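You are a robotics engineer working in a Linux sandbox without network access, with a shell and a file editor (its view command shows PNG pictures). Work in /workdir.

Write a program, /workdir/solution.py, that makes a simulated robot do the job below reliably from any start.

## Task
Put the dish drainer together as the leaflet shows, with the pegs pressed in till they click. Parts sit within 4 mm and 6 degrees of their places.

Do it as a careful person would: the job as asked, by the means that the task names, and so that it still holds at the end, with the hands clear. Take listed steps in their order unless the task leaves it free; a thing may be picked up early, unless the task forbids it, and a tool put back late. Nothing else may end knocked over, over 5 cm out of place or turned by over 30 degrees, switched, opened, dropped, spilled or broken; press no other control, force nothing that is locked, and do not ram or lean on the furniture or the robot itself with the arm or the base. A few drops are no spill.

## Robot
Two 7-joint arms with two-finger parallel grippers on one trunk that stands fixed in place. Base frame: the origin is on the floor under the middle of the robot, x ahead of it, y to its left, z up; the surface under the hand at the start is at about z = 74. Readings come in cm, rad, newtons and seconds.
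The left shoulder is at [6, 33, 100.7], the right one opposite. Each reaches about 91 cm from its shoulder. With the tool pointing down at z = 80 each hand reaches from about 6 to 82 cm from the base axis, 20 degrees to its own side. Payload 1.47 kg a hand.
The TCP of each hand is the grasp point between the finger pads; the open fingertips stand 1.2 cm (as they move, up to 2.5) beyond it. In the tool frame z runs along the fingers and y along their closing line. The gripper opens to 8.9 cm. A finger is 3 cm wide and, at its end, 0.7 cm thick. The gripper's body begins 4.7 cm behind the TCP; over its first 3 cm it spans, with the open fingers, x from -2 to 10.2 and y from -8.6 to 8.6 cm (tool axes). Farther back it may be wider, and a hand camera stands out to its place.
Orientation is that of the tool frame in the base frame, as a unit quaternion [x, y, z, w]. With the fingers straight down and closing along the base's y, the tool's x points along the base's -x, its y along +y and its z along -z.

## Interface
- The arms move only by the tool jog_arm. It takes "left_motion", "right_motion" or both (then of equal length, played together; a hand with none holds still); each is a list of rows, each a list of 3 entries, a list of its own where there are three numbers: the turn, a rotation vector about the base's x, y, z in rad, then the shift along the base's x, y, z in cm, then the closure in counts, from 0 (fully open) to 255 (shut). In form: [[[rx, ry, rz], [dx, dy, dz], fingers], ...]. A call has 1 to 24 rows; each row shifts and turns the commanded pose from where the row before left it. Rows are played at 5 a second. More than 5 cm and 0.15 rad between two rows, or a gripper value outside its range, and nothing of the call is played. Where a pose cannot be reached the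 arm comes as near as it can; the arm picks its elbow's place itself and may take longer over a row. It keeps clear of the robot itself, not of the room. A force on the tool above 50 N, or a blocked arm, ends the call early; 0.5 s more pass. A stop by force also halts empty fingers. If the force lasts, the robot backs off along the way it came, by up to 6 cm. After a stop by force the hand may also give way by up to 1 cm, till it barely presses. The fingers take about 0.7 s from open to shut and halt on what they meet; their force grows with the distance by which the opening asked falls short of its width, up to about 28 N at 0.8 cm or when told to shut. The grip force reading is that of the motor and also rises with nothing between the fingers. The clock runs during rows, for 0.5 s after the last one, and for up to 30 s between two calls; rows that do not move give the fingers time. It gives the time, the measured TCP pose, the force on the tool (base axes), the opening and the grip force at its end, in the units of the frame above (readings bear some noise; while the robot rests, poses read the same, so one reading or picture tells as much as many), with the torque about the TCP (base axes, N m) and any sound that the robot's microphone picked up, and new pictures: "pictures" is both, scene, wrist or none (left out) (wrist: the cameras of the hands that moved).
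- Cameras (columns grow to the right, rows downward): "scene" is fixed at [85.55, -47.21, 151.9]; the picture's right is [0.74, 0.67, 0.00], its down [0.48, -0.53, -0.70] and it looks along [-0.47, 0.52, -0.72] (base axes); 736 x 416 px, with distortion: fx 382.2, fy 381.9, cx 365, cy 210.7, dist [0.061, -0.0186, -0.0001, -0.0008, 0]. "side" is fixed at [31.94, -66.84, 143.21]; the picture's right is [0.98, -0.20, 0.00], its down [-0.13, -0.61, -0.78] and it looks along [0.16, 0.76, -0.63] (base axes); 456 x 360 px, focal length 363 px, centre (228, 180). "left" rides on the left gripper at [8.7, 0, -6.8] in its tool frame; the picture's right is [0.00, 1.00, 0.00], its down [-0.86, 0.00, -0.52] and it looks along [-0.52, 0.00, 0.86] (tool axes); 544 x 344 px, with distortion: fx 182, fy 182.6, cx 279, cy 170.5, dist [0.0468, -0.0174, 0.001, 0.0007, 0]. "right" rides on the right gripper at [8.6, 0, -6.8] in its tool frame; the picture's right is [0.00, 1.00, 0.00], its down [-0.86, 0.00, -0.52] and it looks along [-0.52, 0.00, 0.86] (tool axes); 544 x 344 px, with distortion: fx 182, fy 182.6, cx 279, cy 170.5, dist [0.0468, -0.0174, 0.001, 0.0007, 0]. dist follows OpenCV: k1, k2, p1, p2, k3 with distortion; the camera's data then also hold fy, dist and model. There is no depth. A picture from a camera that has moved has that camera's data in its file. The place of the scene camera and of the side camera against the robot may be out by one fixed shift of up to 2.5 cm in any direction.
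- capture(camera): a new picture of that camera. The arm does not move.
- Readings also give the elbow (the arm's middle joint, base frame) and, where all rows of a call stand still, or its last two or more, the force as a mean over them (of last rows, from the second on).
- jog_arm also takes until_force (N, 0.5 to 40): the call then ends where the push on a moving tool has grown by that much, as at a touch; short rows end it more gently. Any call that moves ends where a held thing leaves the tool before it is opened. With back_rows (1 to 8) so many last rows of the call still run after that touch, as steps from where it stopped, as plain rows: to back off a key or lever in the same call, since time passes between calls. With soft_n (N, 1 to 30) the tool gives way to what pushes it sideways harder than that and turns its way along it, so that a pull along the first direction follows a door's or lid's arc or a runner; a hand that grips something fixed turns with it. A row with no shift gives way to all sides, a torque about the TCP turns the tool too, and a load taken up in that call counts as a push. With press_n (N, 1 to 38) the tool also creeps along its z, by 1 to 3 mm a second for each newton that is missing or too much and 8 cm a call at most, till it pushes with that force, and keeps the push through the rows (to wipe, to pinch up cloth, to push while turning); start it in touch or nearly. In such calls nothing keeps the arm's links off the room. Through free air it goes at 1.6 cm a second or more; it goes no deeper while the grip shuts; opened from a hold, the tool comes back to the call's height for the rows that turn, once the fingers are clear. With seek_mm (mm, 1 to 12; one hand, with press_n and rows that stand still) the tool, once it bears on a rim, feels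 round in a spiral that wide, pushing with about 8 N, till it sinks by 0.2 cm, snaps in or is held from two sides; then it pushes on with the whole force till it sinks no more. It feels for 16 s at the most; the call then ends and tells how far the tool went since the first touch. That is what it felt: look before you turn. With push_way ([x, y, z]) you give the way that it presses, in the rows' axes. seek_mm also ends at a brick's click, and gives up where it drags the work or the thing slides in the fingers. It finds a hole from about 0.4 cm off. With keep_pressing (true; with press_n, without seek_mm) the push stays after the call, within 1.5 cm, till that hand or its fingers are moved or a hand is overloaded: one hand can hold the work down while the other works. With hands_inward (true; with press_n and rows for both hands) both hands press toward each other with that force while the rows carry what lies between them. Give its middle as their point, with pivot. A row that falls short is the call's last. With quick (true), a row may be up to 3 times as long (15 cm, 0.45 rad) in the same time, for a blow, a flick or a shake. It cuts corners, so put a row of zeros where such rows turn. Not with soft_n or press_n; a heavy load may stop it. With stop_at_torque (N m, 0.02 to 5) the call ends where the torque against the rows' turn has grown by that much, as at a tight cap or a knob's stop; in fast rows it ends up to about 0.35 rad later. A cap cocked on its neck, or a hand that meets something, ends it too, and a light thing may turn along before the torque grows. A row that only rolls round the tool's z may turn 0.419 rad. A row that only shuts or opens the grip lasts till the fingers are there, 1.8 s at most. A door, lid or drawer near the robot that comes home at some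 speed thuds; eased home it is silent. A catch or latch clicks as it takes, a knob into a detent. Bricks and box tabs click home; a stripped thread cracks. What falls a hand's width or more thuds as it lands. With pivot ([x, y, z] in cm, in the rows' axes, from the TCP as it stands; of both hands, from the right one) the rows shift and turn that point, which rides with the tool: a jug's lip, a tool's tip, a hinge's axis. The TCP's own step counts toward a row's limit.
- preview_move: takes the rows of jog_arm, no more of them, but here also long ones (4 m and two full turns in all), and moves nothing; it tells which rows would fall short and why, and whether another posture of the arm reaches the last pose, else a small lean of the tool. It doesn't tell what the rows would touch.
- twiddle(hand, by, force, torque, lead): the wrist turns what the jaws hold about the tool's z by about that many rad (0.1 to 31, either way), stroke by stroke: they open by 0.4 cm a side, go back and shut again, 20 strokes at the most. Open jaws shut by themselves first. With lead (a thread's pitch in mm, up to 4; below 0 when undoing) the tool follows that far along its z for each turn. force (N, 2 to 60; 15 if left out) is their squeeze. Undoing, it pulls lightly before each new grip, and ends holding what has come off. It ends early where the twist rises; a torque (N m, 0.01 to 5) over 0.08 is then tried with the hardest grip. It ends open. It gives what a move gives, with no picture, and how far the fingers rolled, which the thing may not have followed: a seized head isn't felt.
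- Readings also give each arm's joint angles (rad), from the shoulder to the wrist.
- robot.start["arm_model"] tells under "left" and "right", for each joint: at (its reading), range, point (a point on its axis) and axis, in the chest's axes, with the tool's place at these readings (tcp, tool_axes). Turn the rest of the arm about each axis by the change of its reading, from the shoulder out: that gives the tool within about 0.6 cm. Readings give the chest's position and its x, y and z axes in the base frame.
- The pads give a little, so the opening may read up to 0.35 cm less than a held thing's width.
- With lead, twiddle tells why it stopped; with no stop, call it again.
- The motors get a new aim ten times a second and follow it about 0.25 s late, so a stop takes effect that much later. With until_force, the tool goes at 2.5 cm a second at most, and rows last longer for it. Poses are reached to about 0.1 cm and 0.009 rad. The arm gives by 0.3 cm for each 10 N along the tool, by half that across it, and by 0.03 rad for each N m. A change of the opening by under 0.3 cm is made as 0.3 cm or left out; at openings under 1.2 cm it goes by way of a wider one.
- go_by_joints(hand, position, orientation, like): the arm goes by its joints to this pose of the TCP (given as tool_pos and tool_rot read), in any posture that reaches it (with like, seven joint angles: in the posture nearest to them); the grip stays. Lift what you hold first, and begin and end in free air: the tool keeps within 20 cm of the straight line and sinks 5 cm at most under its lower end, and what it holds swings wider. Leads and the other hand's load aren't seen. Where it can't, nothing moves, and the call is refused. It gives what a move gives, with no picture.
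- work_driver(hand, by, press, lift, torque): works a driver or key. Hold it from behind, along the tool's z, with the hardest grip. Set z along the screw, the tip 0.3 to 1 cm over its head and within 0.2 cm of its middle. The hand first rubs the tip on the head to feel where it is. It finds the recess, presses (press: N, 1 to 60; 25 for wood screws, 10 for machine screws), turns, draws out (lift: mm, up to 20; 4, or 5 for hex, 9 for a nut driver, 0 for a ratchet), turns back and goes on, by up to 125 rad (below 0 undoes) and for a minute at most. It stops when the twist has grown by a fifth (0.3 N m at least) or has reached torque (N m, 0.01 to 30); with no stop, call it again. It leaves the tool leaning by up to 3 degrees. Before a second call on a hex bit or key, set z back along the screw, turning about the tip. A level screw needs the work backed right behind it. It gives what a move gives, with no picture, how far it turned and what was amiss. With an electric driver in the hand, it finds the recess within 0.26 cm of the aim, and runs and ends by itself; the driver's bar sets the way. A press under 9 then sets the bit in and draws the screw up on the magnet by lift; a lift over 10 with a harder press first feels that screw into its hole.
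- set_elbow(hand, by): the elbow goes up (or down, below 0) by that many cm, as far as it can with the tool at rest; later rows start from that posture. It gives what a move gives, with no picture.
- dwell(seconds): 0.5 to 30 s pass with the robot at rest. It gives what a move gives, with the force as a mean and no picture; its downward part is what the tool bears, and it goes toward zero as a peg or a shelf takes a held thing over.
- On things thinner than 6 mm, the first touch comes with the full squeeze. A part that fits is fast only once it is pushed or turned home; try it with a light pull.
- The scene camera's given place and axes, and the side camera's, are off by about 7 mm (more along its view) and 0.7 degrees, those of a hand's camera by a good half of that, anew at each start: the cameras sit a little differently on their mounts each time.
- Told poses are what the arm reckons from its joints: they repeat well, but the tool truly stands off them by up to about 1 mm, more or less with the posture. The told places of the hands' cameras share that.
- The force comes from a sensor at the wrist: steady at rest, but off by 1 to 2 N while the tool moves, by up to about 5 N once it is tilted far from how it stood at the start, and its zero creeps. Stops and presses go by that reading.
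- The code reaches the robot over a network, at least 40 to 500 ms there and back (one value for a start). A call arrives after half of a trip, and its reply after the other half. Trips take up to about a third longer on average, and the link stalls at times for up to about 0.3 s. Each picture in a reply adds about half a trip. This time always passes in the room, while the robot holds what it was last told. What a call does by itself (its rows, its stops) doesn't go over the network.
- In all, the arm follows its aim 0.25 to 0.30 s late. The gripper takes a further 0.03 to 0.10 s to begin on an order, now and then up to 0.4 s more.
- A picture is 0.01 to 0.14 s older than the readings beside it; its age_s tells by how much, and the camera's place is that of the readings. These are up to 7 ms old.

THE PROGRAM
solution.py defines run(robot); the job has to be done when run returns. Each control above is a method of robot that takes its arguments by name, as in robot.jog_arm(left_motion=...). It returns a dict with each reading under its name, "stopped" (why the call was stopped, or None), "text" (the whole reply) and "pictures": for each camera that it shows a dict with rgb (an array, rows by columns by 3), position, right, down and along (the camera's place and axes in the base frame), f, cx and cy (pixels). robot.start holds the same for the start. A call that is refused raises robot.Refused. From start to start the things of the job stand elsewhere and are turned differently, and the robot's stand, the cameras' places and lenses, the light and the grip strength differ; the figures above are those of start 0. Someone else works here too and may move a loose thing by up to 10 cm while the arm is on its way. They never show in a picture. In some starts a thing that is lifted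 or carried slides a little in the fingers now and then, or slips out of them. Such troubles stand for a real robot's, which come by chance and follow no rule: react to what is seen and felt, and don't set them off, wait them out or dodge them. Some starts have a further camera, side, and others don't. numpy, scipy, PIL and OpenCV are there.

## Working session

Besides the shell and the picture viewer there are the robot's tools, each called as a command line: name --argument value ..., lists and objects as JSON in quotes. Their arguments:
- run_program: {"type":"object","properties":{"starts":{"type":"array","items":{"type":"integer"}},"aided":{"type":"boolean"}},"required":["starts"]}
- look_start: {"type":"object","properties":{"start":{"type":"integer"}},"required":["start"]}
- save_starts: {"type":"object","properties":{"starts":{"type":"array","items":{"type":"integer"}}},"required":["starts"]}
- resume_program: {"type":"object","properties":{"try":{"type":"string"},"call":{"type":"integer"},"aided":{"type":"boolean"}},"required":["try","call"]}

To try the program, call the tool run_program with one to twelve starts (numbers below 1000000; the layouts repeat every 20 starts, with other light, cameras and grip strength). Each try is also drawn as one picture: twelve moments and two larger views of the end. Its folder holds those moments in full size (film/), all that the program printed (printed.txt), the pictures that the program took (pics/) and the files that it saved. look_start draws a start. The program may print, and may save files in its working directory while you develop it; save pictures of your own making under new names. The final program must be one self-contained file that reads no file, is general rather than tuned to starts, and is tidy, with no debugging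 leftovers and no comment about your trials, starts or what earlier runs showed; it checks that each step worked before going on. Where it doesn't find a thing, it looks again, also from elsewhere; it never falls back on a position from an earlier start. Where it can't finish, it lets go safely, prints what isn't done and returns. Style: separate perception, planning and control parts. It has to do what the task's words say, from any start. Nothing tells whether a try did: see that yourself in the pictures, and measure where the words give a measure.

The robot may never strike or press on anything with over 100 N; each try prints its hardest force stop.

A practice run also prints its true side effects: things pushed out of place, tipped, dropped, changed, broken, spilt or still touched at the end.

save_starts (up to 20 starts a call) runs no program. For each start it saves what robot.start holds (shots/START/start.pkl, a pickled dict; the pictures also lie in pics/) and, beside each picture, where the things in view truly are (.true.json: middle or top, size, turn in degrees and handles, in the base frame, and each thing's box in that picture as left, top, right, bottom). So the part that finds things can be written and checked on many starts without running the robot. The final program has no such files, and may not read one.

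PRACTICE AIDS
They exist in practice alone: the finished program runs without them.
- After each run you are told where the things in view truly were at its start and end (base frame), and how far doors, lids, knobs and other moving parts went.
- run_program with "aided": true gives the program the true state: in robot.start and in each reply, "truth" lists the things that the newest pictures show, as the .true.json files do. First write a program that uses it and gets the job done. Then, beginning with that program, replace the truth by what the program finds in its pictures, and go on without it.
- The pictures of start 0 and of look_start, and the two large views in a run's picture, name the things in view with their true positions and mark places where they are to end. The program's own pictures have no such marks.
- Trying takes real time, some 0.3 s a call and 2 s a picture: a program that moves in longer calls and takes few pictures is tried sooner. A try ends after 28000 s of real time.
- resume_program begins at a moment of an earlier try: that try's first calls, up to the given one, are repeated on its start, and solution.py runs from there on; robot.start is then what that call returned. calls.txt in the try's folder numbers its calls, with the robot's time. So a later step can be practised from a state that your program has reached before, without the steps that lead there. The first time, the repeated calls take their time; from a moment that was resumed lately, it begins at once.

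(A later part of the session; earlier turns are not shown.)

```bash
cd /workdir && cat src/f_job.py
```

```text
# ========================================================================================= the job

def facing_like(pose, earlier):
    """A rectangle's pose, turned half round if that is more like its earlier one."""
    return pose if earlier is None or angle_between(pose, earlier) < 90 else pose @ turn("z", 180)


class Lookout:
    """Takes the hands' cameras to where they can see, and keeps the world up to date."""
    # For the left hand, and mirrored for the right: the place looked at, the camera's azimuth and its slant.
    OVERVIEWS = [[((50, 33), 0, -10), ((58, 3), 0, -20), ((48, 20), -90, -5)],
                 [((45, 45), 20, 0), ((48, 8), -45, -10), ((66, 18), 0, -25)]]

    def __init__(self, world, arms):
        self.world, self.arms = world, arms
        self.hints = []             # places where missing parts were last known to be
        self.disagreement = None    # between the working hand's and the watching hand's camera on where the base is

    def park(self, arm):
        if not arm.parked:
            arm.travel(shift(24, 52 * arm.side, self.world.table + 34) @ tool_down(45 * arm.side), Terrain(self.world))
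            arm.parked = True

    def go(self, arm, goal):
        """Moves one arm, after the other has made room."""
        self.park(arm.other)
        return arm.travel(goal, Terrain(self.world))

    def tour(self, arm, poses):
        if poses and angle_between(arm.pose, poses[-1]) < angle_between(arm.pose, poses[0]):
            poses = poses[::-1]
        views = []
        for pose in poses:
            self.go(arm, pose)
            views.append(arm.look())
        return views

    def around(self, arm, targets, distance, count, slants=(20,)):
        return self.tour(arm, viewpoints(arm, Terrain(self.world), arm.body, targets, distance, count, slants))

    def nearest(self, point):
        return min(self.arms.values(), key=lambda arm: norm(arm.shoulder[:2] - point[:2]))

    def missing(self):
        """The kinds of which a part is neither known to be on the table nor in a hand."""
        known = [part.kind for part in self.world.parts] + [arm.load for arm in self.arms.values()]
        kinds = [kind for kind, _ in STEPS]
        return [kind for kind in dict.fromkeys(kinds) if known.count(kind) < kinds.count(kind)]

    def survey(self):
        """Finds the base, the boards, the leaflet and the loose parts anew."""
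        world = self.world
        world.unknown = LEAFLET_HEIGHT
        base, boards = self.overview()
        self.hints += [part.centre for part in world.parts if part.seat is None and not part.in_holder]
        world.parts, world.unknown = world.seated(), PARTS_HEIGHT
        world.move_base(facing_like(base, world.base))
        arms = list(self.arms.values())[::-1]
        for arm in arms:
            if not arm.camera.calibrated:
                self.calibrate(arm)
            elif arm is arms[0]:
                tag('rebase')  #DBG
                self.measure_base(arm, self.around(arm, [carry(world.base, (0, 0, 2))], 24, 3), (1.5, 1.0, 0.5, 0.25))
            for board in boards:
                if self.nearest(board[:3, 3]) is arm:
                    self.inspect_board(arm, board)
        if world.hoop_board is None or world.cup_board is None:
            raise Trouble("the two boards couldn't be told apart")
        world.unknown = 0
        dbg_world(world)  #DBG

    def overview(self):
        """The rough poses of the base and of the boards."""
        world, views = self.world, []
        for spots in self.OVERVIEWS:
            tag('over')  #DBG
            for arm in self.arms.values():
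                poses = [looking_at((x, y * arm.side, world.table), 46, azimuth * arm.side, off) for (x, y), azimuth, off in spots]
                views += self.tour(arm, [Terrain(world).hover(pose, arm.body) for pose in poses])
                learn_table([view for view in views if view.camera is arm.camera], world.table)
            survey = Survey(views, world.table, *WORK_AREA, 1.0, 22)
            bases, boards = find_rectangles(survey, "base", BASE_HALF, 2, 1), find_rectangles(survey, "wood", BOARD_HALF, 1, 2)
            world.leaflet = find_leaflet(views, world.table)
            if bases and len(boards) == 2 and world.leaflet is not None:
                break
        if not bases or len(boards) < 2:
            raise Trouble("the base and the two boards weren't all found")
        return bases[0], boards

    def calibrate(self, arm):
        world, views = self.world, []
        for count in (7, 5):
            tag('calib')  #DBG
            views += self.around(arm, carry(world.base, [(5, 0, 2), (-5, 0, 2)]), 22, count, (20, 45, -8))
            base = calibrate(views, orient_base(views, world.base))
            if base is not None:
                world.move_base(base)
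                return
        raise Trouble(f"the {arm.hand} camera couldn't be calibrated on the base")

    def inspect_board(self, arm, board):
        """Measures a board, tells which of the two it is, and finds its parts."""
        world = self.world
        tag('board')  #DBG
        views = self.around(arm, [carry(board, (0, 0, 3))], 32, 5, (15, 25))
        fit = fit_board(views, board)
        dbg('board', fit.matched, fit.sought, fit.pose[:3, 3], yaw_of(fit.pose))  #DBG
        if fit.share < 0.4:
            raise Trouble("a board isn't where it was")
        board = world.flat(fit.pose)
        if world.cup_board is None:
            ways = [pose for pose in (board, board @ turn("z", 180)) if len(parts_in_holders(views, pose, [PEG], PEG_HOLDERS)) > 1]
        else:
            ways = [facing_like(board, world.cup_board)] if gap(board, world.cup_board) < 15 else []
        if not ways:
            world.hoop_board = board
            world.parts += parts_in_holders(views, board, HOOPS, HOOP_SLOTS)
            return
        world.cup_board = board = ways[0]
        world.parts += parts_in_holders(views, board, [PEG], PEG_HOLDERS) + parts_in_holders(views, board, [DIVIDER], [DIVIDER_SLOT])
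        for kind in (CUP, SPOUT):
            fit = find_free(views, world, kind, board[:2, 3], 27) if kind in self.missing() else None
            if fit and (kind is SPOUT or mouth_contrast(views, fit.pose, None) > 0):
                world.parts.append(Part(kind, fit.pose))

    def check_holders(self, views, spot):
        """Finds the parts that have dropped back into the holders near a place."""
        world = self.world
        for kinds, holder in world.empty_holders():
            kinds = [kind for kind in kinds if kind in self.missing()]
            for part in parts_in_holders(views, holder, kinds, [np.eye(4)]) if kinds and norm((holder[:3, 3] - spot)[:2]) < 14 else ():
                fit = fit_upright(views, part.kind, part.pose, world.part_cloud())
                dbg_part(' in holder', part, fit)  #DBG
                if fit.share > 0.55 and fit.matched > 30:
                    world.parts.append(replace(part, pose=fit.pose))

    def search_near(self, spot, distance=27):
        """Looks about a place on the table for the parts that are missing, however they lie."""
        world = self.world
        spot = np.r_[np.clip(spot[:2], (32, -66), (72, 66)), world.table + 2]
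        world.unknown = PARTS_HEIGHT
        tag('search')  #DBG
        views = self.around(self.nearest(spot), [spot], distance, 6, (15, 35))
        self.check_holders(views, spot)
        for kind in sorted(self.missing(), key=lambda kind: -np.prod(kind.size)):
            while kind in self.missing() and len(views) > 2:
                fit = find_anyhow(views, world, kind, spot, 22)
                if fit.share < 0.5:
                    break
                centre = carry(fit.pose, kind.middle)
                tag('close')  #DBG
                close = self.around(self.nearest(centre), [centre], 20, 6, (45, 20))
                fit = find_anyhow(close + views * (len(close) < 4), world, kind, centre, 10)
                if fit.share < (0.62 if kind.shade == "green" else 0.72) or fit.matched < 60:
                    break
                world.add_found(kind, fit.pose)
        world.unknown = 0

    def search(self, needed):
        """Looks for missing parts at the hinted places; then over the table, piece by piece, till none of the needed kind is missing."""
        start = (self.hints or [self.world.base[:3, 3]])[-1]
        while self.hints and self.missing():
            self.search_near(self.hints.pop())
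        self.hints = []
        for spot in sorted(grid((38, 60), range(-60, 61, 24)), key=lambda spot: norm(spot - start[:2])):
            if needed in self.missing():
                self.search_near(spot, 30 if abs(spot[1]) < 50 else 38)

    def measure_part(self, part, views):
        """Updates a loose part's pose from close views."""
        world, kind = self.world, part.kind
        if part.seat is not None:
            return
        if part.in_holder:
            fit = fit_upright(views, kind, part.pose, world.part_cloud([part]))
        else:
            views = [view.without(world.lookalikes(kind, [part])) for view in views]
            fit = fit_free(views, world, kind, part.pose, world.obstacles([part]), (0.6, 0.3) if part.astray else (1.2, 0.6, 0.3))
        dbg_part(' part', part, fit)  #DBG
        latest = part_marks(views[-1], part.kind, fit.pose, 0.25, world.obstacles([part]), -1 if part.astray else part.kind.size[2] - 3)  #DBG
        dbg('   latest', (abs(latest.errors(fit.pose)) < 1.2).sum(), latest.sought)  #DBG
        if fit.share < 0.45 or fit.matched < 12:
            raise Trouble(f"the {kind.name} isn't where it was")
        part.pose = world.rested(kind, fit.pose) if part.astray else fit.pose

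    def fit_base(self, arm, views, reaches=(1.0, 0.5, 0.25)):
        """The base's Fit in some views, in which the arm's load may be in the way."""
        world, load = self.world, arm.load and carry(arm.held, arm.load.cloud)
        return fit_base(views, world.base, world.free_bores(), world.part_cloud(), load, reaches)

    def measure_base(self, arm, views, reaches=(1.0, 0.5, 0.25)):
        world, fit = self.world, self.fit_base(arm, views, reaches)
        dbg(' base', D['tag'], fit.matched, fit.sought, (inv(world.base) @ fit.pose)[:3, 3], round(yaw_of(inv(world.base) @ fit.pose), 2), fit.doubt[2:], dbg_base(fit.pose))  #DBG
        if fit.share < 0.45 or fit.matched < 15:
            raise Trouble("the base isn't where it was")
        world.move_base(fit.pose)

    def post_watcher(self, arm):
        """Brings the other hand's camera to where it sees the arm's load from the side, if there is such a place."""
        terrain, self.disagreement = Terrain(self.world), None
        pose = watching(arm.other, terrain, arm, carry(arm.pose @ arm.held, arm.load.middle))
        dbg(' watcher', None if pose is None else (pose[:3, 3], round(180 - tilt_of(pose))))  #DBG
        if pose is not None:
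            arm.other.travel(pose, terrain)

    def side_views(self, arm):
        """What the other hand's camera sees of the arm's work, if it is watching. It also notices if the base has been pushed."""
        world = self.world
        if arm.other.parked:
            return []
        view = arm.other.look().without_hand(arm.pose, gripper_boxes(arm.opening))
        view.tool = arm.pose
        if self.disagreement is not None:
            view = view.moved(self.disagreement)
        fit = self.fit_base(arm, [view])
        dbg('  side base', fit.matched, fit.sought, (inv(world.base) @ fit.pose)[:3, 3], dbg_base(fit.pose))  #DBG
        if fit.share > 0.5 and fit.matched > 30:
            if self.disagreement is None:
                self.disagreement = world.base @ inv(fit.pose)
                return [view.moved(self.disagreement)]
            if norm(carry(fit.pose, BORES) - carry(world.base, BORES), axis=1).max() > 0.15:
                world.move_base(fit.pose)
        return [view]

    def measure_load(self, arm, own, others=()):
        """Updates how the part sits in the hand."""
        world, kind, into_tool = self.world, arm.load, inv(arm.pose)
        others = [view.without(world.lookalikes(kind)).moved(into_tool) for view in others]
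        fit = fit_in_hand(own.moved(into_tool), others, kind, arm.held, arm.hold.pivot(kind), carry(into_tool, world.obstacles()))
        dbg_held(arm, fit)  #DBG
        arm.hold = replace(arm.hold, tool_in_part=inv(fit.pose))

    def measure_offered(self, giver, views):
        """The pose of the giver's load as the other hand's camera sees it."""
        kind, pose = giver.load, giver.pose @ giver.held
        views = [view.without_hand(giver.pose, gripper_boxes(giver.opening)) for view in views]
        pivot = giver.hold.pivot(kind)
        fits = [fit_part(views, kind, pose, pivot, (0.02, 0.02, 0.02, 0.2, 0.2, 0.2), (0.5, 0.3, 0.2))]
        if fits[0].share < 0.75:
            changes = [np.eye(4), turn("y", 15), turn("y", -15)] + [turn("x", roll) for roll in range(-80, 81, 10) if kind in HOOPS]
            fits += [fit_part(views, kind, pose @ pivot @ change @ inv(pivot), pivot, (0.15, 0.15, 0.03, 0.7, 0.2, 0.7), (1.3, 0.8, 0.5, 0.3, 0.2))
                     for change in changes]
        fit = max(fits, key=lambda fit: fit.matched * fit.share)
        dbg(' offered', len(views), fit.matched, fit.sought, len(fits), offset_between(kind, fit.pose, pose), brief(kind, fit.pose))  #DBG
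        if fit.share < 0.45 or fit.matched < 20:
            raise Trouble(f"the {kind.name} can't be made out in the {giver.hand} hand")
        giver.hold = replace(giver.hold, tool_in_part=inv(fit.pose) @ giver.pose)
        return fit.pose

    def standing(self, part, views):
        """A fitted part's pose if the views show it in its seat, else None."""
        kind, world = part.kind, self.world
        views = [view.without(world.lookalikes(kind, [part])) for view in views] if kind in HOOPS else views
        above = {PEG: 1.7, DIVIDER: 8.3, SPOUT: -1}.get(kind, 2.0)
        lean = 0.03 if kind in (*HOOPS, SPOUT) else 0.01
        fit = fit_part(views, kind, part.pose, shift(z=1), (lean, lean, 0.01, 0.1, 0.1, 0.15), (0.6, 0.3, 0.2), world.obstacles([part]), above)
        dbg_part(' stands ' + kind.name, part, fit)  #DBG
        offset = carry(fit.pose, kind.middle) - part.centre
        return fit.pose if fit.share > 0.55 and fit.matched > 15 and norm(offset[:2]) < 0.5 and offset[2] < 0.4 else None

    def confirm(self, arm, part, views):
        """A fitted part's pose as the views show it, or else a look from all round. If it isn't in its seat, it counts as lost."""
        pose = self.standing(part, views)
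        if pose is None:
            tag('again')  #DBG
            pose = self.standing(part, self.around(arm, [part.centre], 20, 4, (20, 40)))
        if pose is None:
            self.world.parts.remove(part)
            raise Slip(f"the {part.kind.name} isn't in its seat", part.centre)
        return pose
< truncated lines 273-276 >
...  world = self.world
        arm = self.nearest(world.base[:3, 3])
        tag('end')  #DBG
        views = self.around(arm, carry(world.base, [(7, 0, 5), (-5, 0, 5)]), 26, 6, (20, 40))
        self.measure_base(arm, views)
        for part in world.seated():
            self.confirm(self.nearest(part.centre), part, views)


class Job:
    """Fits the parts one by one, checking each, and looks again when something goes wrong."""
    MOST_SETBACKS, MOST_ACTIONS = 8, 80     # for one step
    INNER_PECKS = ring(0.15, 0, 8)[[0, 4, 2, 6, 1, 5, 3, 7], :2]
    OUTER_PECKS = ring(0.28, 0, 8)[:, :2]

    def __init__(self, robot):
        self.link = Link(robot)
        self.arms = {hand: Arm(self.link, hand) for hand in ("left", "right")}
        self.world = World()
        self.planner = Planner(self.world, self.arms)
        self.lookout = Lookout(self.world, self.arms)
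        self.surveyed = False

    def run(self):
        world, planner = self.world, self.planner
        actions, fewest, finished = 0, len(STEPS), False
        while not finished and actions < self.MOST_ACTIONS and planner.setbacks < self.MOST_SETBACKS:
            actions += 1
            try:
                self.catch_up()
                if world.open_steps():
                    self.advance(*world.open_steps()[0])
                else:
                    self.lookout.inspect_drainer()
                    finished = True
            except Slip as slip:
                print(f"Searching, as {slip}.")
                dbg_trouble(self, slip)  #DBG
                self.lookout.hints.append(slip.place)
            except Trouble as trouble:
                print(f"Looking again, as {trouble}.")
                dbg_trouble(self, trouble)  #DBG
                self.surveyed = False
                planner.setbacks += 1
            if len(world.open_steps()) < fewest:
                actions, fewest, planner.setbacks = 0, len(world.open_steps()), 0
        self.finish()

    def catch_up(self):
        """Brings what is known of the table up to date."""
        if not self.surveyed:
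            self.lookout.survey()
            self.surveyed = True
        if self.world.open_steps():
            self.lookout.search(self.world.open_steps()[0][0])

    def finish(self):
        """Frees and clears the hands, and tells what is left undone."""
        for action, arm in itertools.product((self.put_away, self.lookout.park), self.arms.values()):
            try:
                action(arm)
            except Trouble as trouble:
                print(f"While clearing the hands, {trouble}.")
        undone = [kind.name for kind, _ in self.world.open_steps()]
        print("Not fitted: " + ", ".join(undone) if undone else "All parts are fitted.")

    def advance(self, kind, seat):
        """Takes the next action toward one of the leaflet's steps."""
        arm = next((arm for arm in self.arms.values() if arm.load), None)
        if arm is None:
            return self.fetch(kind, seat)
        if arm.load is not kind:
            return self.put_away(arm)
        target = self.planner.best_target(arm, alike(kind, self.world.base @ seat)) if arm.hold.fitting else None
        if target is None:
            return self.hand_over(arm, seat)
        return self.insert(arm, inv(self.world.base) @ target)

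    def fetch(self, kind, seat):
        """Takes up a part for the seat, or clears something out of its way."""
        if not self.world.loose(kind):
            raise Trouble(f"the {kind.name} wasn't found")
        move = self.planner.next_move(kind, seat)
        if move is None:
            raise Trouble(f"the {kind.name} can't be brought to its place")
        part, plan = move
        self.take(part, plan)
        if plan.target is not None:
            self.put_down(plan.arm, plan.target)

    def take(self, part, plan):
        """Picks the part up."""
        arm, hold, kind, lookout = plan.arm, plan.hold, part.kind, self.lookout
        dbg_step(self, part, plan)  #DBG
        views = []
        if part.astray or part.seat is None and kind in (CUP, SPOUT, DIVIDER):
            tag('see')  #DBG
            views = lookout.around(arm, [part.centre], 17, 3, (30,))
            lookout.measure_part(part, views)

        def before(distance):
            return shift(*(distance * hold.way(part.pose))) @ part.pose @ hold.tool_in_part

        terrain, body = Terrain(self.world), hand_body(plan.opening)
        clear = next((distance for distance in range(4, 20) if terrain.lift(before(distance), body) == 0), 20)
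        arm.open_to(plan.opening)
        if not lookout.go(arm, before(clear)):
            raise Trouble(f"the hand didn't get to the {kind.name}")
        tag('pre')  #DBG
        views.append(arm.look())
        lookout.measure_part(part, views)
        arm.settle(before(clear), tolerance=0.15)
        on_floor = over_floor(self.world, before(0), hold.width) < 0.3 and not hold.fitting
        try:
            if arm.slide(before(0.5 * on_floor)[:3, 3] - arm.pose[:3, 3], 0.6, until_force=4):
                raise Trouble(f"the hand met something on its way to the {kind.name}")
            tag('at')  #DBG
            views.append(arm.look())
            lookout.measure_part(part, views)
            arm.settle(before(0.5 * on_floor), tolerance=0.06)
            if on_floor:
                arm.feel_down(1.3, step=0.1)
                dbg(' floor', over_floor(self.world, arm.pose, arm.opening), arm.reading('contact_force'))  #DBG
            seen = inv(arm.pose) @ part.pose
            arm.grip(kind, gripped(hold, seen), plan.opening)
        except Trouble:
            arm.slide(clear * hold.way(part.pose), 1.5)
            raise
        way_out = self.planner.way_out(part, hold) if part.astray else np.zeros(3)
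        self.world.parts.remove(part)
        tag('lift')  #DBG
        if way_out.any():
            dbg(' way out', way_out)  #DBG
            arm.slide(way_out, 0.5, until_force=8)
        arm.slide((3.5 if part.seat is None else kind.entry + 2) * UP, 0.7)
        lookout.measure_load(arm, arm.look())

    def hand_over(self, giver, seat):
        """Passes the load to the other hand, which takes it with a better hold; puts it down if that can't be done."""
        kind, planner = giver.load, self.planner
        fitting = {arm: planner.fitting_holds(arm, kind, seat) for arm in self.arms.values()}
        for _ in range(4):
            plan = planner.hand_over(giver, giver.hold, kind, fitting)
            if plan is None:
                break
            dbg_hand(giver, plan)  #DBG
            try:
                return self.pass_on(giver, plan)
            except Slip:
                raise
            except Trouble as trouble:
                print(f"Offering it anew, as {trouble}.")
                dbg_trouble(self, trouble)  #DBG
                planner.setbacks += 0.5
        self.put_away(giver)

    def pass_on(self, giver, plan):
        kind, taker, hold, lookout, terrain = giver.load, plan.arm, plan.hold, self.lookout, Terrain(self.world)
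        tag('give')  #DBG
        lookout.go(giver, plan.target @ giver.hold.tool_in_part)
        taker.open_to(plan.opening)
        expected, views = giver.pose @ giver.held, []
        for pose in taking_views(taker, giver, terrain, expected, hold):
            taker.travel(pose, terrain)
            views.append(taker.look())
        pose = lookout.measure_offered(giver, views)
        if offset_between(kind, pose, expected) > 2 or next(open_beside(giver.hold, kind, [hold], 0.25), None) is None:
            raise Trouble(f"the {kind.name} has shifted in the {giver.hand} hand")
        try:
            for distance in (4, 0):
                if taker.follow(straight(taker.pose, pose @ hold.tool_in_part @ shift(z=-distance), 0.8), until_force=4):
                    raise Trouble("the hands met")
                tag('take')  #DBG
                views.append(taker.look())
                pose = lookout.measure_offered(giver, views)
            taker.settle(pose @ hold.tool_in_part, tolerance=0.06)
            taker.grip(kind, gripped(hold, inv(taker.pose) @ pose), plan.opening)
        except Trouble:
            taker.back_off(HAND_OVER_WAY)
            raise
        giver.open_to(giver.hold.release)
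        giver.back_off(HAND_OVER_WAY)
        tag('taken')  #DBG
        lookout.measure_load(taker, taker.look(), [giver.look().without_hand(taker.pose, gripper_boxes(taker.opening))])

    def let_go(self, arm, part):
        """Leaves the load where it is, as `part`."""
        hold = arm.hold
        arm.open_to(hold.release)
        self.world.parts.append(part)
        arm.slide(5 * hold.way(part.pose), 1.0)

    def slot_in(self, arm, target):
        """Lets the load down into a slot of its board. True if it went in."""
        self.lookout.go(arm, raised(target @ arm.hold.tool_in_part, 3.5))
        self.lookout.measure_load(arm, arm.look())
        for across in (0, 0.15, -0.15, 0.3, -0.3, 0.45, -0.45):
            arm.slide(0.6 * UP)
            arm.settle(raised(target, 2.3) @ shift(y=across) @ arm.hold.tool_in_part, arm.held[:3, 3])
            arm.feel_down(2.8)
            dbg_in(arm, target, f'slot {across}')  #DBG
            if self.height(arm, target) < 0.7:
                return True
        return False

    def put_down(self, arm, target):
        """Sets the load down on a free spot or in a slot."""
        part = Part(arm.load, target)
        if any(gap(target, slot) < 0.1 for slot in self.planner.slots(arm.load)):
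            part.in_holder = self.slot_in(arm, target)
        else:
            self.lookout.go(arm, raised(target @ arm.hold.tool_in_part, 1.5))
            arm.feel_down(3.5)
        self.let_go(arm, part)
        if part.astray:
            self.world.parts.remove(part)
            self.lookout.search_near(part.centre)

    def put_away(self, arm):
        """Frees the hand."""
        if arm.load:
            target = self.planner.resting_place(arm)
            if target is None:
                raise Trouble(f"there is no place to put the {arm.load.name} down")
            self.put_down(arm, target)

    @staticmethod
    def height(arm, target):
        return (arm.pose @ arm.held)[2, 3] - target[2, 3]

    def peck(self, arm, target, offset, seek):
        """Lets the load down from a little beside the target. True if it went in."""
        kind = arm.load
        if not arm.settle(shift(*offset) @ raised(target, kind.entry + 0.5) @ arm.hold.tool_in_part, arm.held[:3, 3]):
            return False
        arm.feel_down(min(kind.entry + 1.0, 2.9))
        dbg_in(arm, target, offset)  #DBG
        if seek and self.height(arm, target) > kind.entry - 0.6:
            arm.seek()
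            dbg_in(arm, target, 'seek')  #DBG
        if kind is DIVIDER and self.height(arm, target) < kind.entry - 1.0:
            arm.feel_down(self.height(arm, target) + 0.5, step=0.4)
            dbg_in(arm, target, 'on')  #DBG
        touch = self.height(arm, target)
        if 0.2 < touch < kind.entry + {PEG: 0.3, SPOUT: -0.8}.get(kind, -0.15):
            arm.feel_down(touch + 0.3, force=8, step=0.15)
            dbg_in(arm, target, 'push')  #DBG
        if kind is PEG:     # it stops short of the target till it is pressed
            return self.height(arm, target) < max(0.8, touch - 0.45)
        return self.height(arm, target) < 0.55

    def press(self, arm, target):
        """Presses a peg till it clicks."""
        for force in (16, 22, 28):
            arm.feel_down(self.height(arm, target) + 1.0, force=force, step=0.1)
            dbg_in(arm, target, force)  #DBG
            if self.link.readings.get("heard") or self.height(arm, target) < 0.1:
                return
        raise Trouble("the peg didn't click")

    def insert(self, arm, seat):
        """Puts the load into its seat."""
        world, lookout = self.world, self.lookout
        rounds = [[((0, 0), arm.load is CUP)] + [(offset, False) for offset in self.INNER_PECKS],
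                  [((0, 0), True)] + [(offset, False) for offset in self.OUTER_PECKS]]
        for pecks in rounds:
            self.aim(arm, seat)
            for offset, seek in pecks:
                if self.peck(arm, world.base @ seat, offset, seek):
                    return self.fasten(arm, seat)
                arm.slide((showing_height(arm.load) - self.height(arm, world.base @ seat)) * UP, 0.7)
                tag('near')  #DBG
                lookout.measure_load(arm, arm.look(), lookout.side_views(arm))
        arm.hold = replace(arm.hold, fitting=False)
        raise Trouble(f"the {arm.load.name} doesn't go into its seat")

    def aim(self, arm, seat):
        """Measures the base and the load, and brings the load close over its seat, with the other hand watching."""
        world, lookout = self.world, self.lookout
        tag('hover')  #DBG
        views = lookout.tour(arm, [view_of_base(arm, Terrain(world), arm.body, world.base, world.base @ seat @ arm.hold.tool_in_part)])
        lookout.measure_base(arm, views)
        lookout.measure_load(arm, views[0])
        lookout.go(arm, raised(world.base @ seat @ arm.hold.tool_in_part, showing_height(arm.load)))
        tag('near')  #DBG
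        lookout.post_watcher(arm)
        views.append(arm.look())
        lookout.measure_base(arm, views)
        lookout.measure_load(arm, views[1], lookout.side_views(arm))

    def fasten(self, arm, seat):
        """Presses the load home where that is needed, lets go, and checks that it stays."""
        world, kind = self.world, arm.load
        if kind is PEG:
            self.press(arm, world.base @ seat)
        part = Part(kind, world.base @ seat, seat)
        self.let_go(arm, part)
        tag('out')  #DBG
        pose, bias = self.lookout.confirm(arm, part, [arm.look(), *self.lookout.side_views(arm)]), 0.0
        for step in (0.1, 0.1, 0.07, 0.07, 0.05) if kind in HOOPS else ():
            if tilt_of(pose) < 1.6:
                break
            bias -= math.copysign(step, pose[:3, 2] @ part.pose[:3, 1])
            dbg('== straighten', bias)  #DBG
            self.nip(arm, part, carry(part.pose, kind.hold + np.array([0, bias, 0])))
            pose = self.lookout.confirm(arm, part, [arm.look(), *self.lookout.side_views(arm)])

    def nip(self, arm, part, point):
        """Stands up a hoop that leans in its bores: the fingertips close on its bar so as to bring it to `point`."""
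        hold, pads = arm.hold, (0, 0, fingertip(part.kind.width) - 1.0)
        tool = frame((part.pose @ hold.tool_in_part)[:3, :3], point) @ inv(shift(*pads))
        above = shift(*(4 * hold.way(part.pose))) @ tool
        arm.open_to(3.0)
        if gap(arm.pose, above) > 3:
            self.lookout.go(arm, above)
        if arm.settle(above, tolerance=0.15) and arm.settle(tool, pads):
            arm.open_to(0)
            arm.open_to(hold.release)
        arm.slide(5.5 * hold.way(part.pose), 1.0)


def run(robot):
    Job(robot).run()
```

```bash
cd /workdir && cat src/d_plan.py | head -c 29000
```

```text
# ======================================================================================== planning

FINGERS_DOWN = frame(np.diag([1.0, -1.0, -1.0]))
STRAIGHT_ELBOW = 0.8            # the elbow joint stays bent by more than this
WRIST_ROLL_LIMIT = 2.7
TRUNK_ROOM = 21.0               # in front of the trunk, the wrist stays beyond this x
VIEW_AIM = 13.0                 # what is looked at lies this many degrees above the picture's middle


def tool_down(azimuth, lean=0.0):
    """Fingers down with the camera on the side of `azimuth`; `lean` swings the fingertips to that side."""
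    return turn("z", azimuth) @ turn("y", -lean) @ FINGERS_DOWN


def looking_at(target, distance, azimuth, off):
    """The tool pose whose camera sees the target above the fingers, from `off` degrees off the vertical."""
    camera = np.asarray(target, float) + distance * (turn("z", azimuth) @ turn("y", off))[:3, 2]
    tool = tool_down(azimuth, CAMERA_LEAN - VIEW_AIM - off)
    return shift(*(camera - tool[:3, :3] @ CAMERA_IN_TOOL)) @ tool


class Kinematics:
    """One arm's joints, for judging reach and for turning the wrist the way round that it can go."""

    def __init__(self, start, hand):
        model = start["arm_model"][hand]
        chest = frame(np.array(start["chest axes"]).T, start["chest position"])
        self.home, self.limits = np.array(model["at"]), np.array(model["range"])
        self.points, self.axes = carry(chest, model["point"]), np.array(model["axis"]) @ chest[:3, :3].T
        self.axes /= norm(self.axes, axis=1)[:, None]
        self.tool = chest @ frame(np.array(model["tool_axes"]).T, model["tcp"])
        self.shoulder = self.points[0]
        self.side = math.copysign(1, self.shoulder[1])

    def forward(self, joints):
        """The tool's pose, and a point and the direction of each joint's axis."""
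        matrix, origin, points, axes = np.eye(3), np.zeros(3), [], []
        for point, axis, angle in zip(self.points, self.axes, joints - self.home):
            points.append(matrix @ point + origin)
            axes.append(matrix @ axis)
            step = rotation(axes[-1] * angle)
            matrix, origin = step @ matrix, step @ (origin - points[-1]) + points[-1]
        return frame(matrix, origin) @ self.tool, np.array(points), np.array(axes)

    def figure(self, joints, opening):
        """Points on the hand and on the arm from the elbow on."""
        return np.r_[carry(self.forward(joints)[0], hand_cloud(opening)[::7]), self.forearm(joints)]

    def forearm(self, joints):
        points = self.forward(joints)[1]
        middles = np.r_[np.linspace(points[3], points[5], 8), (points[5:6] + points[6:7]) / 2]
        return (middles[:, None] + 6 * np.r_[np.eye(3), -np.eye(3)]).reshape(-1, 3)

    def bearing(self, point):
        return math.degrees(math.atan2(point[1] - self.shoulder[1], point[0] - self.shoulder[0]))

    def solve(self, goal):
        """Joint angles for the goal with the elbow up, or None."""
        joints = np.array([math.radians(self.bearing(goal[:3, 3])) * self.axes[0][2], 0.2, 0, 1.8, 0, 1.1, 0])
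        pose, _, axes = self.forward(joints)
        joints[6] = math.atan2(axes[6] @ np.cross(pose[:3, 0], goal[:3, 0]), pose[:3, 0] @ goal[:3, 0])
        free = [0, 1, 3, 4, 5, 6]
        for _ in range(25):
            pose, points, axes = self.forward(joints)
            error = np.r_[goal[:3, 3] - pose[:3, 3], 30 * rotvec(goal @ inv(pose))]
            if norm(error) < 0.03:
                joints[6] = (joints[6] + math.pi) % (2 * math.pi) - math.pi
                return joints
            jacobian = np.c_[np.cross(axes, pose[:3, 3] - points), 30 * axes].T[:, free]
            step = np.linalg.solve(jacobian.T @ jacobian + np.eye(6), jacobian.T @ error)
            joints[free] += step / max(1, abs(step).max() / 0.4)
        return None

    def near_trunk(self, joints, leeway):
        x, y, _ = self.forward(joints)[1][5]
        return x < TRUNK_ROOM - 8 * leeway and y * self.side < abs(self.shoulder[1]) - 8

    def allows(self, joints, leeway=0.0):
        return (joints is not None and joints[3] > STRAIGHT_ELBOW - leeway and joints[5] > 0.15 - leeway and not self.near_trunk(joints, leeway)
                and np.all(joints > self.limits[:, 0] + 0.1) and np.all(joints < self.limits[:, 1] - 0.1))

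    def reaches(self, goal):
        return self.allows(self.solve(goal))

    def strain(self, goal, terrain=None, leeway=0.0):
        """0 for a comfortable pose, more near the arm's limits; infinite beyond them, or if the forearm meets the terrain."""
        joints = self.solve(goal)
        if not self.allows(joints, leeway) or abs(joints[6]) > WRIST_ROLL_LIMIT + leeway or terrain and terrain.lift(np.eye(4), self.forearm(joints)):
            return math.inf
        return 2 * max(0, 1.1 - joints[3]) + max(0, abs(joints[6]) - 1.8) + max(0, 0.4 - joints[5])

    def path(self, start, joints, goal):
        """Poses along the straight line to the goal, each within one row's reach of the one before."""
        target = self.solve(goal)

        def attitude(t):
            if target is None:
                return rotation(t * rotvec(goal @ inv(start))) @ start[:3, :3]
            return rotation((1 - t) * slack) @ self.forward(joints + t * (target - joints))[0][:3, :3]

        slack = rotvec(start @ inv(self.forward(joints)[0]))
        probes = [attitude(t) for t in np.linspace(0, 1, 21)]
        sweep = 20 * max(norm(rotvec(b @ a.T)) for a, b in zip(probes, probes[1:]))
        count = max(1, math.ceil(sweep / 0.13), math.ceil(gap(start, goal) / 4))
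        return [frame(attitude(t), start[:3, 3] + t * (goal[:3, 3] - start[:3, 3]))
                for t in np.linspace(0, 1, count + 1)[1:-1]] + [goal]


def room_for(kind, pose, obstacles):
    """The least room beside a part that is let down to `pose`."""
    half = np.array(kind.size) / 2
    column = np.array([[(-half[0], -half[1], 0.3), (half[0], half[1], 30)]])
    return box_distance(carry(inv(pose), obstacles), column).min()


class Terrain:
    """A height map of the table and of what stands on it, widened by a margin, for moves through the air."""
    ORIGIN, SHAPE = np.array([-10.0, -110.0]), (140, 220)

    def __init__(self, world, but=(), margin=3):
        points = world.obstacles(but)
        heights = np.full(self.SHAPE, world.table + max(BOARD_TOP, world.unknown))
        if world.base is not None and world.unknown <= PARTS_HEIGHT:
            heights[self.cells(carry(world.base, grid(span(-16, 16, 0.5), span(-10.5, 10.5, 0.5), (0,))))] = world.table + BASE_RIM
        np.maximum.at(heights, self.cells(points), points[:, 2])
        self.heights = ndimage.maximum_filter(heights, size=2 * margin + 1)
        self.ceiling = world.table + PARTS_HEIGHT + 1.0

    def cells(self, points):
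        return tuple(np.clip(np.rint(points[:, :2] - self.ORIGIN).astype(int), 0, np.array(self.SHAPE) - 1).T)

    def lift(self, tool, body, spare=1.5):
        """How much higher the tool has to be for `body` (points in the tool frame) to pass over everything."""
        points = carry(tool, body)
        return max(0.0, (self.heights[self.cells(points)] + spare - points[:, 2]).max())

    def hover(self, tool, body):
        return raised(tool, self.lift(tool, body))

    def cruise(self, arm, tool, body):
        """The tool raised, as far as the arm reaches, till it would pass over any part, wherever that has been put."""
        low = self.hover(tool, body)
        for rise in np.arange(self.ceiling - carry(low, body)[:, 2].min(), 0, -2.0):
            if arm.reaches(raised(low, rise)):
                return raised(low, rise)
        return low


def hand_body(opening, kind=None, part_in_tool=None):
    """Points on the hand and on what it holds, in the tool frame."""
    body = np.concatenate([grid(*box.T) for box in gripper_boxes(opening)] + [WRIST_SWEEP])
    return body if kind is None else np.r_[body, carry(part_in_tool, kind.cloud[::3])]


def route(arm, terrain, start, joints, goal, body):
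    """Poses that lead from start, straight up and then over the terrain, to above the goal."""
    level = [start] + arm.path(start, joints, goal)
    far = abs(carry(start, body) - carry(goal, body))[:, :2].max() > 6
    heights = np.array([(terrain.cruise(arm, pose, body) if far else terrain.hover(pose, body))[2, 3] for pose in level])
    for k in range(1, len(level) - 1):
        if arm.reaches(raised(level[k], min(heights[:k].max(), heights[k + 1:].max()) - level[k][2, 3])):
            heights[k] = max(heights[k], min(heights[:k].max(), heights[k + 1:].max()))
    corners = [start] + [raised(pose, z - pose[2, 3]) for pose, z in zip(level, heights)]
    poses = []
    for a, b in zip(corners, corners[1:]):
        if gap(a, b) > 0.05 or angle_between(a, b) > 0.05:
            poses += straight(a, b)
    return poses


def straight(a, b, step=4.5):
    count = max(1, math.ceil(gap(a, b) / step), math.ceil(angle_between(a, b) / 8.2))
    swing = rotvec(b @ inv(a))
    return [frame(rotation(t * swing) @ a[:3, :3], a[:3, 3] + t * (b[:3, 3] - a[:3, 3]))
            for t in np.linspace(0, 1, count + 1)[1:]]


@dataclass
class Hold:
    """A way to hold a part."""
    tool_in_part: np.ndarray
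    point: np.ndarray           # of the part, between the pads
    width: float                # of the part there
    cost: float
    fitting: bool               # the part can be put into its seat when it is held so
    head_on: bool = False       # the hand comes and goes along its fingers, and not from above

    @property
    def release(self):
        """The opening that lets go."""
        return self.width + 1.2

    def way(self, pose):
        """Along which the open hand leaves the part at `pose`."""
        _, closing, fingers = (pose @ self.tool_in_part)[:3, :3].T
        return -fingers if self.head_on else unit(UP - closing[2] * closing)

    def pivot(self, kind):
        """The frame in the part about which it can turn between the pads: y along their closing line, x along a hoop's wire."""
        across, closing, _ = self.tool_in_part[:3, :3].T
        if kind in HOOPS:
            across = unit(np.cross(closing, np.cross(np.eye(3)[0 if self.point[2] == kind.hold[2] else 2], closing)))
        return frame(np.c_[across, closing, np.cross(across, closing)], self.point)


@dataclass
class Transfer:
    arm: Kinematics
    hold: Hold
    opening: float              # of the fingers on their way to the part
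    target: np.ndarray          # where the part is to go, or to be handed over
    cost: float


LEANS = (0, 10, -10, 20, -20, 30, -30, 38, -38)
HOOP_ROLLS = {20: 0.0, -20: 0.0, 30: 0.6, -30: 0.6, 10: 0.6, -10: 0.6, 0: 1.2}    # a rolled hoop shows its legs to the camera
MOST_LEEWAY = 0.2               # also granted once a part is in the hand, which is never quite as it was planned
TIP_ROOM = 0.16                 # kept under the fingertips till they feel their way down


def seat_holds(kind):
    """The ways to hold a part for fitting it, the cheapest first."""
    found = []
    rolls = HOOP_ROLLS if kind in HOOPS else {0: 0.0}
    for side, roll, lean, (rank, depth) in itertools.product(kind.turns if kind is PEG else (0, 180), rolls, LEANS, enumerate(kind.depths)):
        point, cost = np.array(kind.hold, float), 0.3 * rank + rolls[roll] + (lean / 20) ** 2
        if kind is SPOUT:       # a finger that leans outward has to keep off the base's rim
            point[0] += 1.5 * max(0, tool_down(side, lean)[0, 2])
            cost += 0.4 * (side == 0)
        tool = shift(*point) @ turn("x", roll) @ tool_down(side, lean) @ shift(z=depth - fingertip(kind.width))
        found.append(Hold(tool, point, kind.width, cost, fitting=True))
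    return sorted(found, key=lambda hold: hold.cost)


def pinch_tool(level, lean, depth, width):
    """A tool pose that leans from the frame `level`, with its pads' deepest corner `depth` past that frame's origin.

    Also gives how far that origin lies inside the pads.
    """
    sine, cosine = abs(math.sin(math.radians(lean))), math.cos(math.radians(lean))
    inward = min(1.5, depth / (2 * sine)) if lean else 1.5
    inside = (depth - inward * sine) / cosine
    return level @ turn("y", lean) @ shift(math.copysign(1.5 - inward, lean), 0, inside - fingertip(width)), inside


def any_holds(kind, down, tips_over_floor=lambda tool, width: math.inf):
    """The ways to get hold of a part anyhow, the fingers pointing more or less along `down`; the cheapest first."""
    found = []
    for point, axis, width in kind.pinches:
        closings = [axis]
        if kind.rod:
            square = unit(np.cross(axis, down + 1e-3))
            closings = [rotation(axis * math.radians(roll)) @ square for roll in (0, 18, -18, 36, -36)]
        for closing, sign in itertools.product(closings, (1, -1)):
            slope = math.degrees(math.asin(min(1, abs(closing @ down))))
            if slope > 40:
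                continue
            fingers = unit(down - (down @ closing) * closing)
            level = frame(np.c_[np.cross(sign * closing, fingers), sign * closing, fingers], point)
            for lean, depth in itertools.product((0, 15, -15, 30, -30, 45, -45, 57, -57), (1.5, 0.7)):
                lack = TIP_ROOM + 0.01 - tips_over_floor(pinch_tool(level, lean, depth, width)[0], width)
                if depth > 1 and lack > 0.8:
                    continue
                depth -= max(0, lack) / math.cos(math.radians(slope))
                if depth < (0.3 if lean or slope > 6 else -0.06):
                    continue
                tool, inside = pinch_tool(level, lean, depth, width)
                cost = (0.5 + (lean / 25) ** 2 + (slope / 20) ** 2 + max(0, 1 - inside) + (width in (WALL, SPOUT.size[0]))
                        + 0.1 * norm(np.cross(point - kind.middle, down)))
                found += [Hold(tool, point, width, cost + 0.1 * head_on, False, head_on) for head_on in ((False, True) if lean else (True,))]
    return sorted(found, key=lambda hold: hold.cost)


def room_on_way(points, tool, opening, way, length=12.0):
    """The least distance between the points and the hand, at `tool` and on the straight way there from `length` along `way`."""
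    boxes, room = gripper_boxes(opening), 2.0
    local, step = carry(inv(tool), points[norm(points - carry(tool, (0, 0, -8)), axis=1) < 24]), way @ tool[:3, :3]
    for along in np.arange(0, length + 0.1, 1.5):
        near = local - along * step
        near = near[np.all((near > (-8.5, -11, -34)) & (near < (13, 11, 4.5)), axis=1)]
        room = min(room, box_distance(near, boxes).min(initial=room))
    return room


@functools.cache
def underside(opening):
    """The points of the hand that can come nearest to the table."""
    boxes = gripper_boxes(opening)
    return np.concatenate([grid(span(*x, 0.5), y, z) for x, y, z in boxes[[0, 1, 8, 9, -1]].transpose(0, 2, 1)])


def over_floor(world, tool, opening):
    """The least height of the hand over the surfaces under it."""
    points = carry(tool, underside(opening))
    return (points[:, 2] - world.floor(points, 0.4)).min()


def clearance(world, obstacles, tool, opening, way=UP):
    """The least room that the hand has at `tool` and on its way there."""
    return min(over_floor(world, tool, opening) + 0.3, room_on_way(obstacles, tool, opening, way))


def alike(kind, pose):
    """The poses in which a part looks as it does in this one."""
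    return [pose @ turn("z", angle) for angle in kind.turns]


class Planner:
    """Chooses hands, holds and places for the parts."""

    def __init__(self, world, arms):
        self.world, self.arms = world, arms
        self.setbacks, self.random = 0, np.random.default_rng(0)

    def whim(self):
        """A random cost that grows with each setback, so that a plan that has failed isn't just repeated."""
        return self.setbacks * self.random.random()

    @property
    def leeway(self):
        """By how much the margins to the joints' limits (in rad) and to other things (in cm) are cut; it grows with the setbacks."""
        return min(0.1 * self.setbacks, MOST_LEEWAY)

    def strain(self, arm, terrain, kind, pose, hold, leeway):
        tool = pose @ hold.tool_in_part
        low = arm.strain(tool, terrain, leeway)
        if low == math.inf:
            return low
        return low + arm.strain(terrain.hover(tool, hand_body(hold.width, kind, inv(hold.tool_in_part))), None, leeway)

    def holds_on(self, part):
        """The ways to get hold of a part as it lies."""
        return any_holds(part.kind, -UP @ part.pose[:3, :3],
                         lambda tool, width: min(over_floor(self.world, part.pose @ tool, width + spare) for spare in (0, 1.4)))

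    def picks(self, part, holds, ignore=()):
        """The Transfers, still without a target, that can take the part up, in the order of the holds."""
        obstacles, terrain = self.world.obstacles([part, *ignore]), Terrain(self.world, [part, *ignore])
        arms = [arm for arm in self.arms.values() if norm(part.pose[:2, 3] - arm.shoulder[:2]) < 85]
        own = carry(part.pose, part.kind.cloud)
        for hold in holds:
            tool, way, least = part.pose @ hold.tool_in_part, hold.way(part.pose), 0.25 - self.leeway if part.astray else 0.45 - 2 * self.leeway
            if over_floor(self.world, tool, hold.width) < TIP_ROOM - 0.01 or room_on_way(obstacles, tool, hold.width, way, 0) < least:
                continue
            for spare in (1.4, 0.9) if hold.width == WALL else (2.4, 1.4, 0.9):
                opening = min(FULL_OPENING, hold.width + spare)
                room = clearance(self.world, obstacles, tool, opening, way)
                if room >= least and (hold.fitting or room_on_way(own, tool, opening, way) > 0.25):
                    for arm in arms:
                        cost = self.strain(arm, terrain, part.kind, part.pose, hold, self.leeway) + 0.3 * (arm.shoulder[1] * part.pose[1, 3] < 0)
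                        if cost < math.inf:
                            yield Transfer(arm, hold, opening, None, hold.cost + cost + max(0, 1 - room) + (spare < 1) + self.whim())
                    break

    def place(self, arm, terrain, obstacles, kind, target, hold, leeway=0.0):
        tool = target @ hold.tool_in_part
        room = min(clearance(self.world, obstacles, tool, hold.release, hold.way(target)),
                   clearance(self.world, obstacles, tool, hold.width))
        return self.strain(arm, terrain, kind, target, hold, leeway) + max(0, 0.8 - room) if room >= 0.3 - leeway else math.inf

    def unblocked(self, kind, targets, ignore=()):
        """The targets that no loose part is in the way of."""
        loose = self.world.part_cloud([*self.world.seated(), *ignore])
        return [target for target in targets if room_for(kind, target, loose) > 0.8]

    def best_target(self, arm, targets):
        """Of some poses, the one that the arm can best bring its load to as it holds it now, or None."""
        obstacles, terrain = self.world.obstacles(), Terrain(self.world)
        targets = self.unblocked(arm.load, targets)
        costs = [self.place(arm, terrain, obstacles, arm.load, target, arm.hold, MOST_LEEWAY) for target in targets]
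        return targets[np.argmin(costs)] if min(costs, default=math.inf) < math.inf else None

    def transfer(self, part, picks, targets, ignore=()):
        """The best of the picks that brings the part to one of the target poses, or None."""
        obstacles, terrain = self.world.obstacles([part, *ignore]), Terrain(self.world, [part, *ignore])
        targets, best = self.unblocked(part.kind, targets, [part, *ignore]), Transfer(None, None, 0, None, math.inf)
        for pick in picks if targets else ():
            if pick.hold.cost >= best.cost:
                break
            for target in targets if pick.cost < best.cost else ():
                cost = pick.cost + self.place(pick.arm, terrain, obstacles, part.kind, target, pick.hold)
                if cost < best.cost:
                    best = replace(pick, target=target, cost=cost)
        return best if best.arm else None

    def to_seat(self, part, seat, ignore=()):
        picks = self.picks(part, seat_holds(part.kind), ignore)
        return self.transfer(part, picks, alike(part.kind, self.world.base @ seat), ignore)

    def free_spots(self, kind, but=()):
        """Poses on the cup board where a part would stand free, the roomiest first."""
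        world = self.world
        obstacles = np.r_[world.obstacles(but), carry(world.base @ STEPS[0][1], box_skin((-3, 9), (-7, 7), (0, 9), 1.5))]
        obstacles = obstacles[obstacles[:, 2] > world.table + BOARD_TOP + 0.3]
        reach = norm(kind.size[:2]) / 2
        spots = []
        for x, y in grid(span(-BOARD_HALF[0] + reach, BOARD_HALF[0] - reach, 2), span(-BOARD_HALF[1] + reach, BOARD_HALF[1] - reach, 2)):
            pose = world.cup_board @ shift(x, y, BOARD_TOP)
            spots.append((norm(obstacles[:, :2] - pose[:2, 3], axis=1).min() - reach, pose))
        chosen = []
        for room, pose in sorted(spots, key=lambda spot: -spot[0]):
            if room > 1.0 and all(gap(pose, other) > 4.5 for other in chosen):
                chosen.append(pose)
        return chosen[:6]

    def any_picks(self, part, ignore=()):
        holds = sorted(self.holds_on(part) + (seat_holds(part.kind) if tilt_of(part.pose) < 30 else []), key=lambda hold: hold.cost)
        return self.picks(part, holds, ignore)

    def resting_poses(self, kind, pose, spot):
        """Poses on a free spot for a part that is in `pose` now: upright if it nearly is, else in the same attitude."""
        attitude = np.eye(4) if kind in (CUP, SPOUT) and tilt_of(pose) < 30 else frame(pose[:3, :3])
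        points = carry(attitude, kind.cloud)
        resting = shift(*-points.mean(axis=0)[:2], -points[:, 2].min()) @ attitude
        return [spot @ turn("z", angle) @ resting for angle in range(0, 360, 45)]

    def aside(self, part, then):
        """A Transfer of the part to a free spot, after which the plan `then()` can be made; or None."""
        old, picks = part.pose, list(itertools.islice(self.any_picks(part), 16))
        for spot in self.free_spots(part.kind, [part]) if picks else ():
            moves = []
            for target in self.resting_poses(part.kind, old, spot):
                move = self.transfer(part, picks, [target])
                if move:
                    part.pose = move.target
                    follow = then()
                    part.pose = old
                    moves += [(move.cost + 2 * follow.cost, move)] if follow else []
            if moves:
                return min(moves, key=lambda entry: entry[0])[1]
        return None

    def make_way(self, part, seat):
        """For a part that can't go to its seat: (part to set aside, its Transfer), or None."""
        others = [other for other in self.world.parts if other.seat is None and not other.in_holder and other is not part]
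        plan = self.to_other_hand if part.astray else self.to_seat

        def first_pick(ignore=()):
            return next(self.any_picks(part, ignore), None)

        options = [(other, lambda: plan(part, seat)) for other in others if plan(part, seat, [other])]
        if not part.in_holder and not part.astray:
            options.append((part, lambda: plan(part, seat)))
            if first_pick():
                options.append((part, lambda: plan(part, seat, others)))
            else:
                options += [(other, first_pick) for other in others if first_pick([other])]
        for moved, then in options:
            move = self.aside(moved, then)
            if move:
                return moved, move
        return None

    def slots(self, kind):
        """The poses in which a hoop or the divider can be put back on its board."""
        return [pose for kinds, slot in self.world.empty_holders() if kind in kinds and kind is not PEG for pose in alike(kind, slot)]

    def dig_out(self, part):
        """If fitted parts keep the hands from a fallen one: (the one that was fitted last, its Transfer back to its board). Else None."""
        fitted = [other for other in self.world.seated() if other.kind not in (SPOUT, PEG)]
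        if next(self.any_picks(part), None) or not next(self.any_picks(part, fitted), None):
            return None
        for other in (other for other in reversed(fitted) if other.kind is fitted[-1].kind):
            move = (self.aside(other, lambda: self.to_seat(other, other.seat)) if other.kind is CUP
                    else self.transfer(other, self.picks(other, seat_holds(other.kind)), self.slots(other.kind)))
            if move:
                return other, move
        return None

    def clear_base(self, kind):
        """The next move that gets a fallen part out of the base while a part of another kind is due, or None."""
        for part in self.world.parts:
            if part.astray and part.kind is not kind and np.all(abs(carry(inv(self.world.base), part.centre)[:2]) < BASE_HALF):
                move = self.aside(part, lambda: next(self.any_picks(part), None))
                return (part, move) if move else self.dig_out(part)
        return None

    def fitting_holds(self, arm, kind, seat, ignore=()):
        """Some of the cheapest holds with which the arm can put a part into the seat."""
        obstacles, terrain = self.world.obstacles(ignore), Terrain(self.world, ignore)
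        targets, found = self.unblocked(kind, alike(kind, self.world.base @ seat), ignore), []
        for hold in seat_holds(kind):
            costs = (self.place(arm, terrain, obstacles, kind, target, hold) for target in targets)
            cost = next((cost for cost in costs if cost < math.inf), None)
            if cost is not None:
                found.append(replace(hold, cost=hold.cost + cost))
            if len(found) == 24:
                break
        return found

    def meeting(self, giver, given, kind, holds):
        """The Transfer by which the other arm takes a part out of the giver's hand with one of the holds, or None."""
        taker, terrain, moves = giver.other, Terrain(self.world), []
        for hold, room in itertools.islice(open_beside(given, kind, holds), 5):
            costs = [(giver.strain(pose @ given.tool_in_part) + cost, pose) for pose, cost in meeting_poses(terrain, giver, given, hold, kind)]
            for cost, pose in costs:
                tool = pose @ hold.tool_in_part
                cost += taker.strain(tool) + taker.strain(tool @ shift(z=-HAND_OVER_WAY)) + self.whim() if cost < math.inf else 0
                moves.append(Transfer(taker, hold, min(FULL_OPENING, hold.width + 2.4), pose, cost + hold.cost + max(0, 1.5 - room)))
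        return min((move for move in moves if move.cost < math.inf), key=lambda move: move.cost, default=None)

    def hand_over(self, giver, given, kind, fitting):
        """The meeting after which the taker can fit the part; else one after which the giver can take it back and fit it.

        `fitting` gives each arm's fitting holds.
        """
        move = self.meeting(giver, given, kind, fitting[giver.other])
        if move is None and fitting[giver]:
            sides = np.r_[np.eye(3), -np.eye(3)]
            holds = [hold for down in sides[sides @ given.tool_in_part[:3, 2] < 0.4] for hold in any_holds(kind, down) if hold.head_on and hold.cost < 4]
            holds = (hold for hold, _ in open_beside(given, kind, sorted(holds, key=lambda hold: hold.cost))
                     if next(open_beside(hold, kind, fitting[giver]), None))
            move = self.meeting(giver, given, kind, holds)
            return move and replace(move, cost=move.cost + 3)
        return move

    def to_other_hand(self, part, seat, ignore=()):
        """The best pick after which the part can get to its seat by way of the other hand, or None."""
        fitting = {arm: self.fitting_holds(arm, part.kind, seat, [part, *ignore]) for arm in self.arms.values()}
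        picks = list(itertools.islice(self.any_picks(part, ignore), 60)) if any(fitting.values()) else []
        picks.sort(key=lambda pick: pick.cost + 3 * (next(open_beside(pick.hold, part.kind, fitting[pick.arm.other]), None) is None))
        moves = (replace(pick, cost=pick.cost + meeting.cost) for pick in picks[:12]
                 for meeting in [self.hand_over(pick.arm, pick.hold, part.kind, fitting)] if meeting)
        return min(itertools.islice(moves, 4), key=lambda move: move.cost, default=None)

    def next_move(self, kind, seat):
        """The part to take up next for the seat, and its Transfer; that has a target only if the part is just set aside.

        Parts that have fallen come first. None if nothing helps.
        """
        parts = self.world.loose(kind)
        fallen, standing = [part for part in parts if part.astray], [part for part in parts if not part.astray]

      
```

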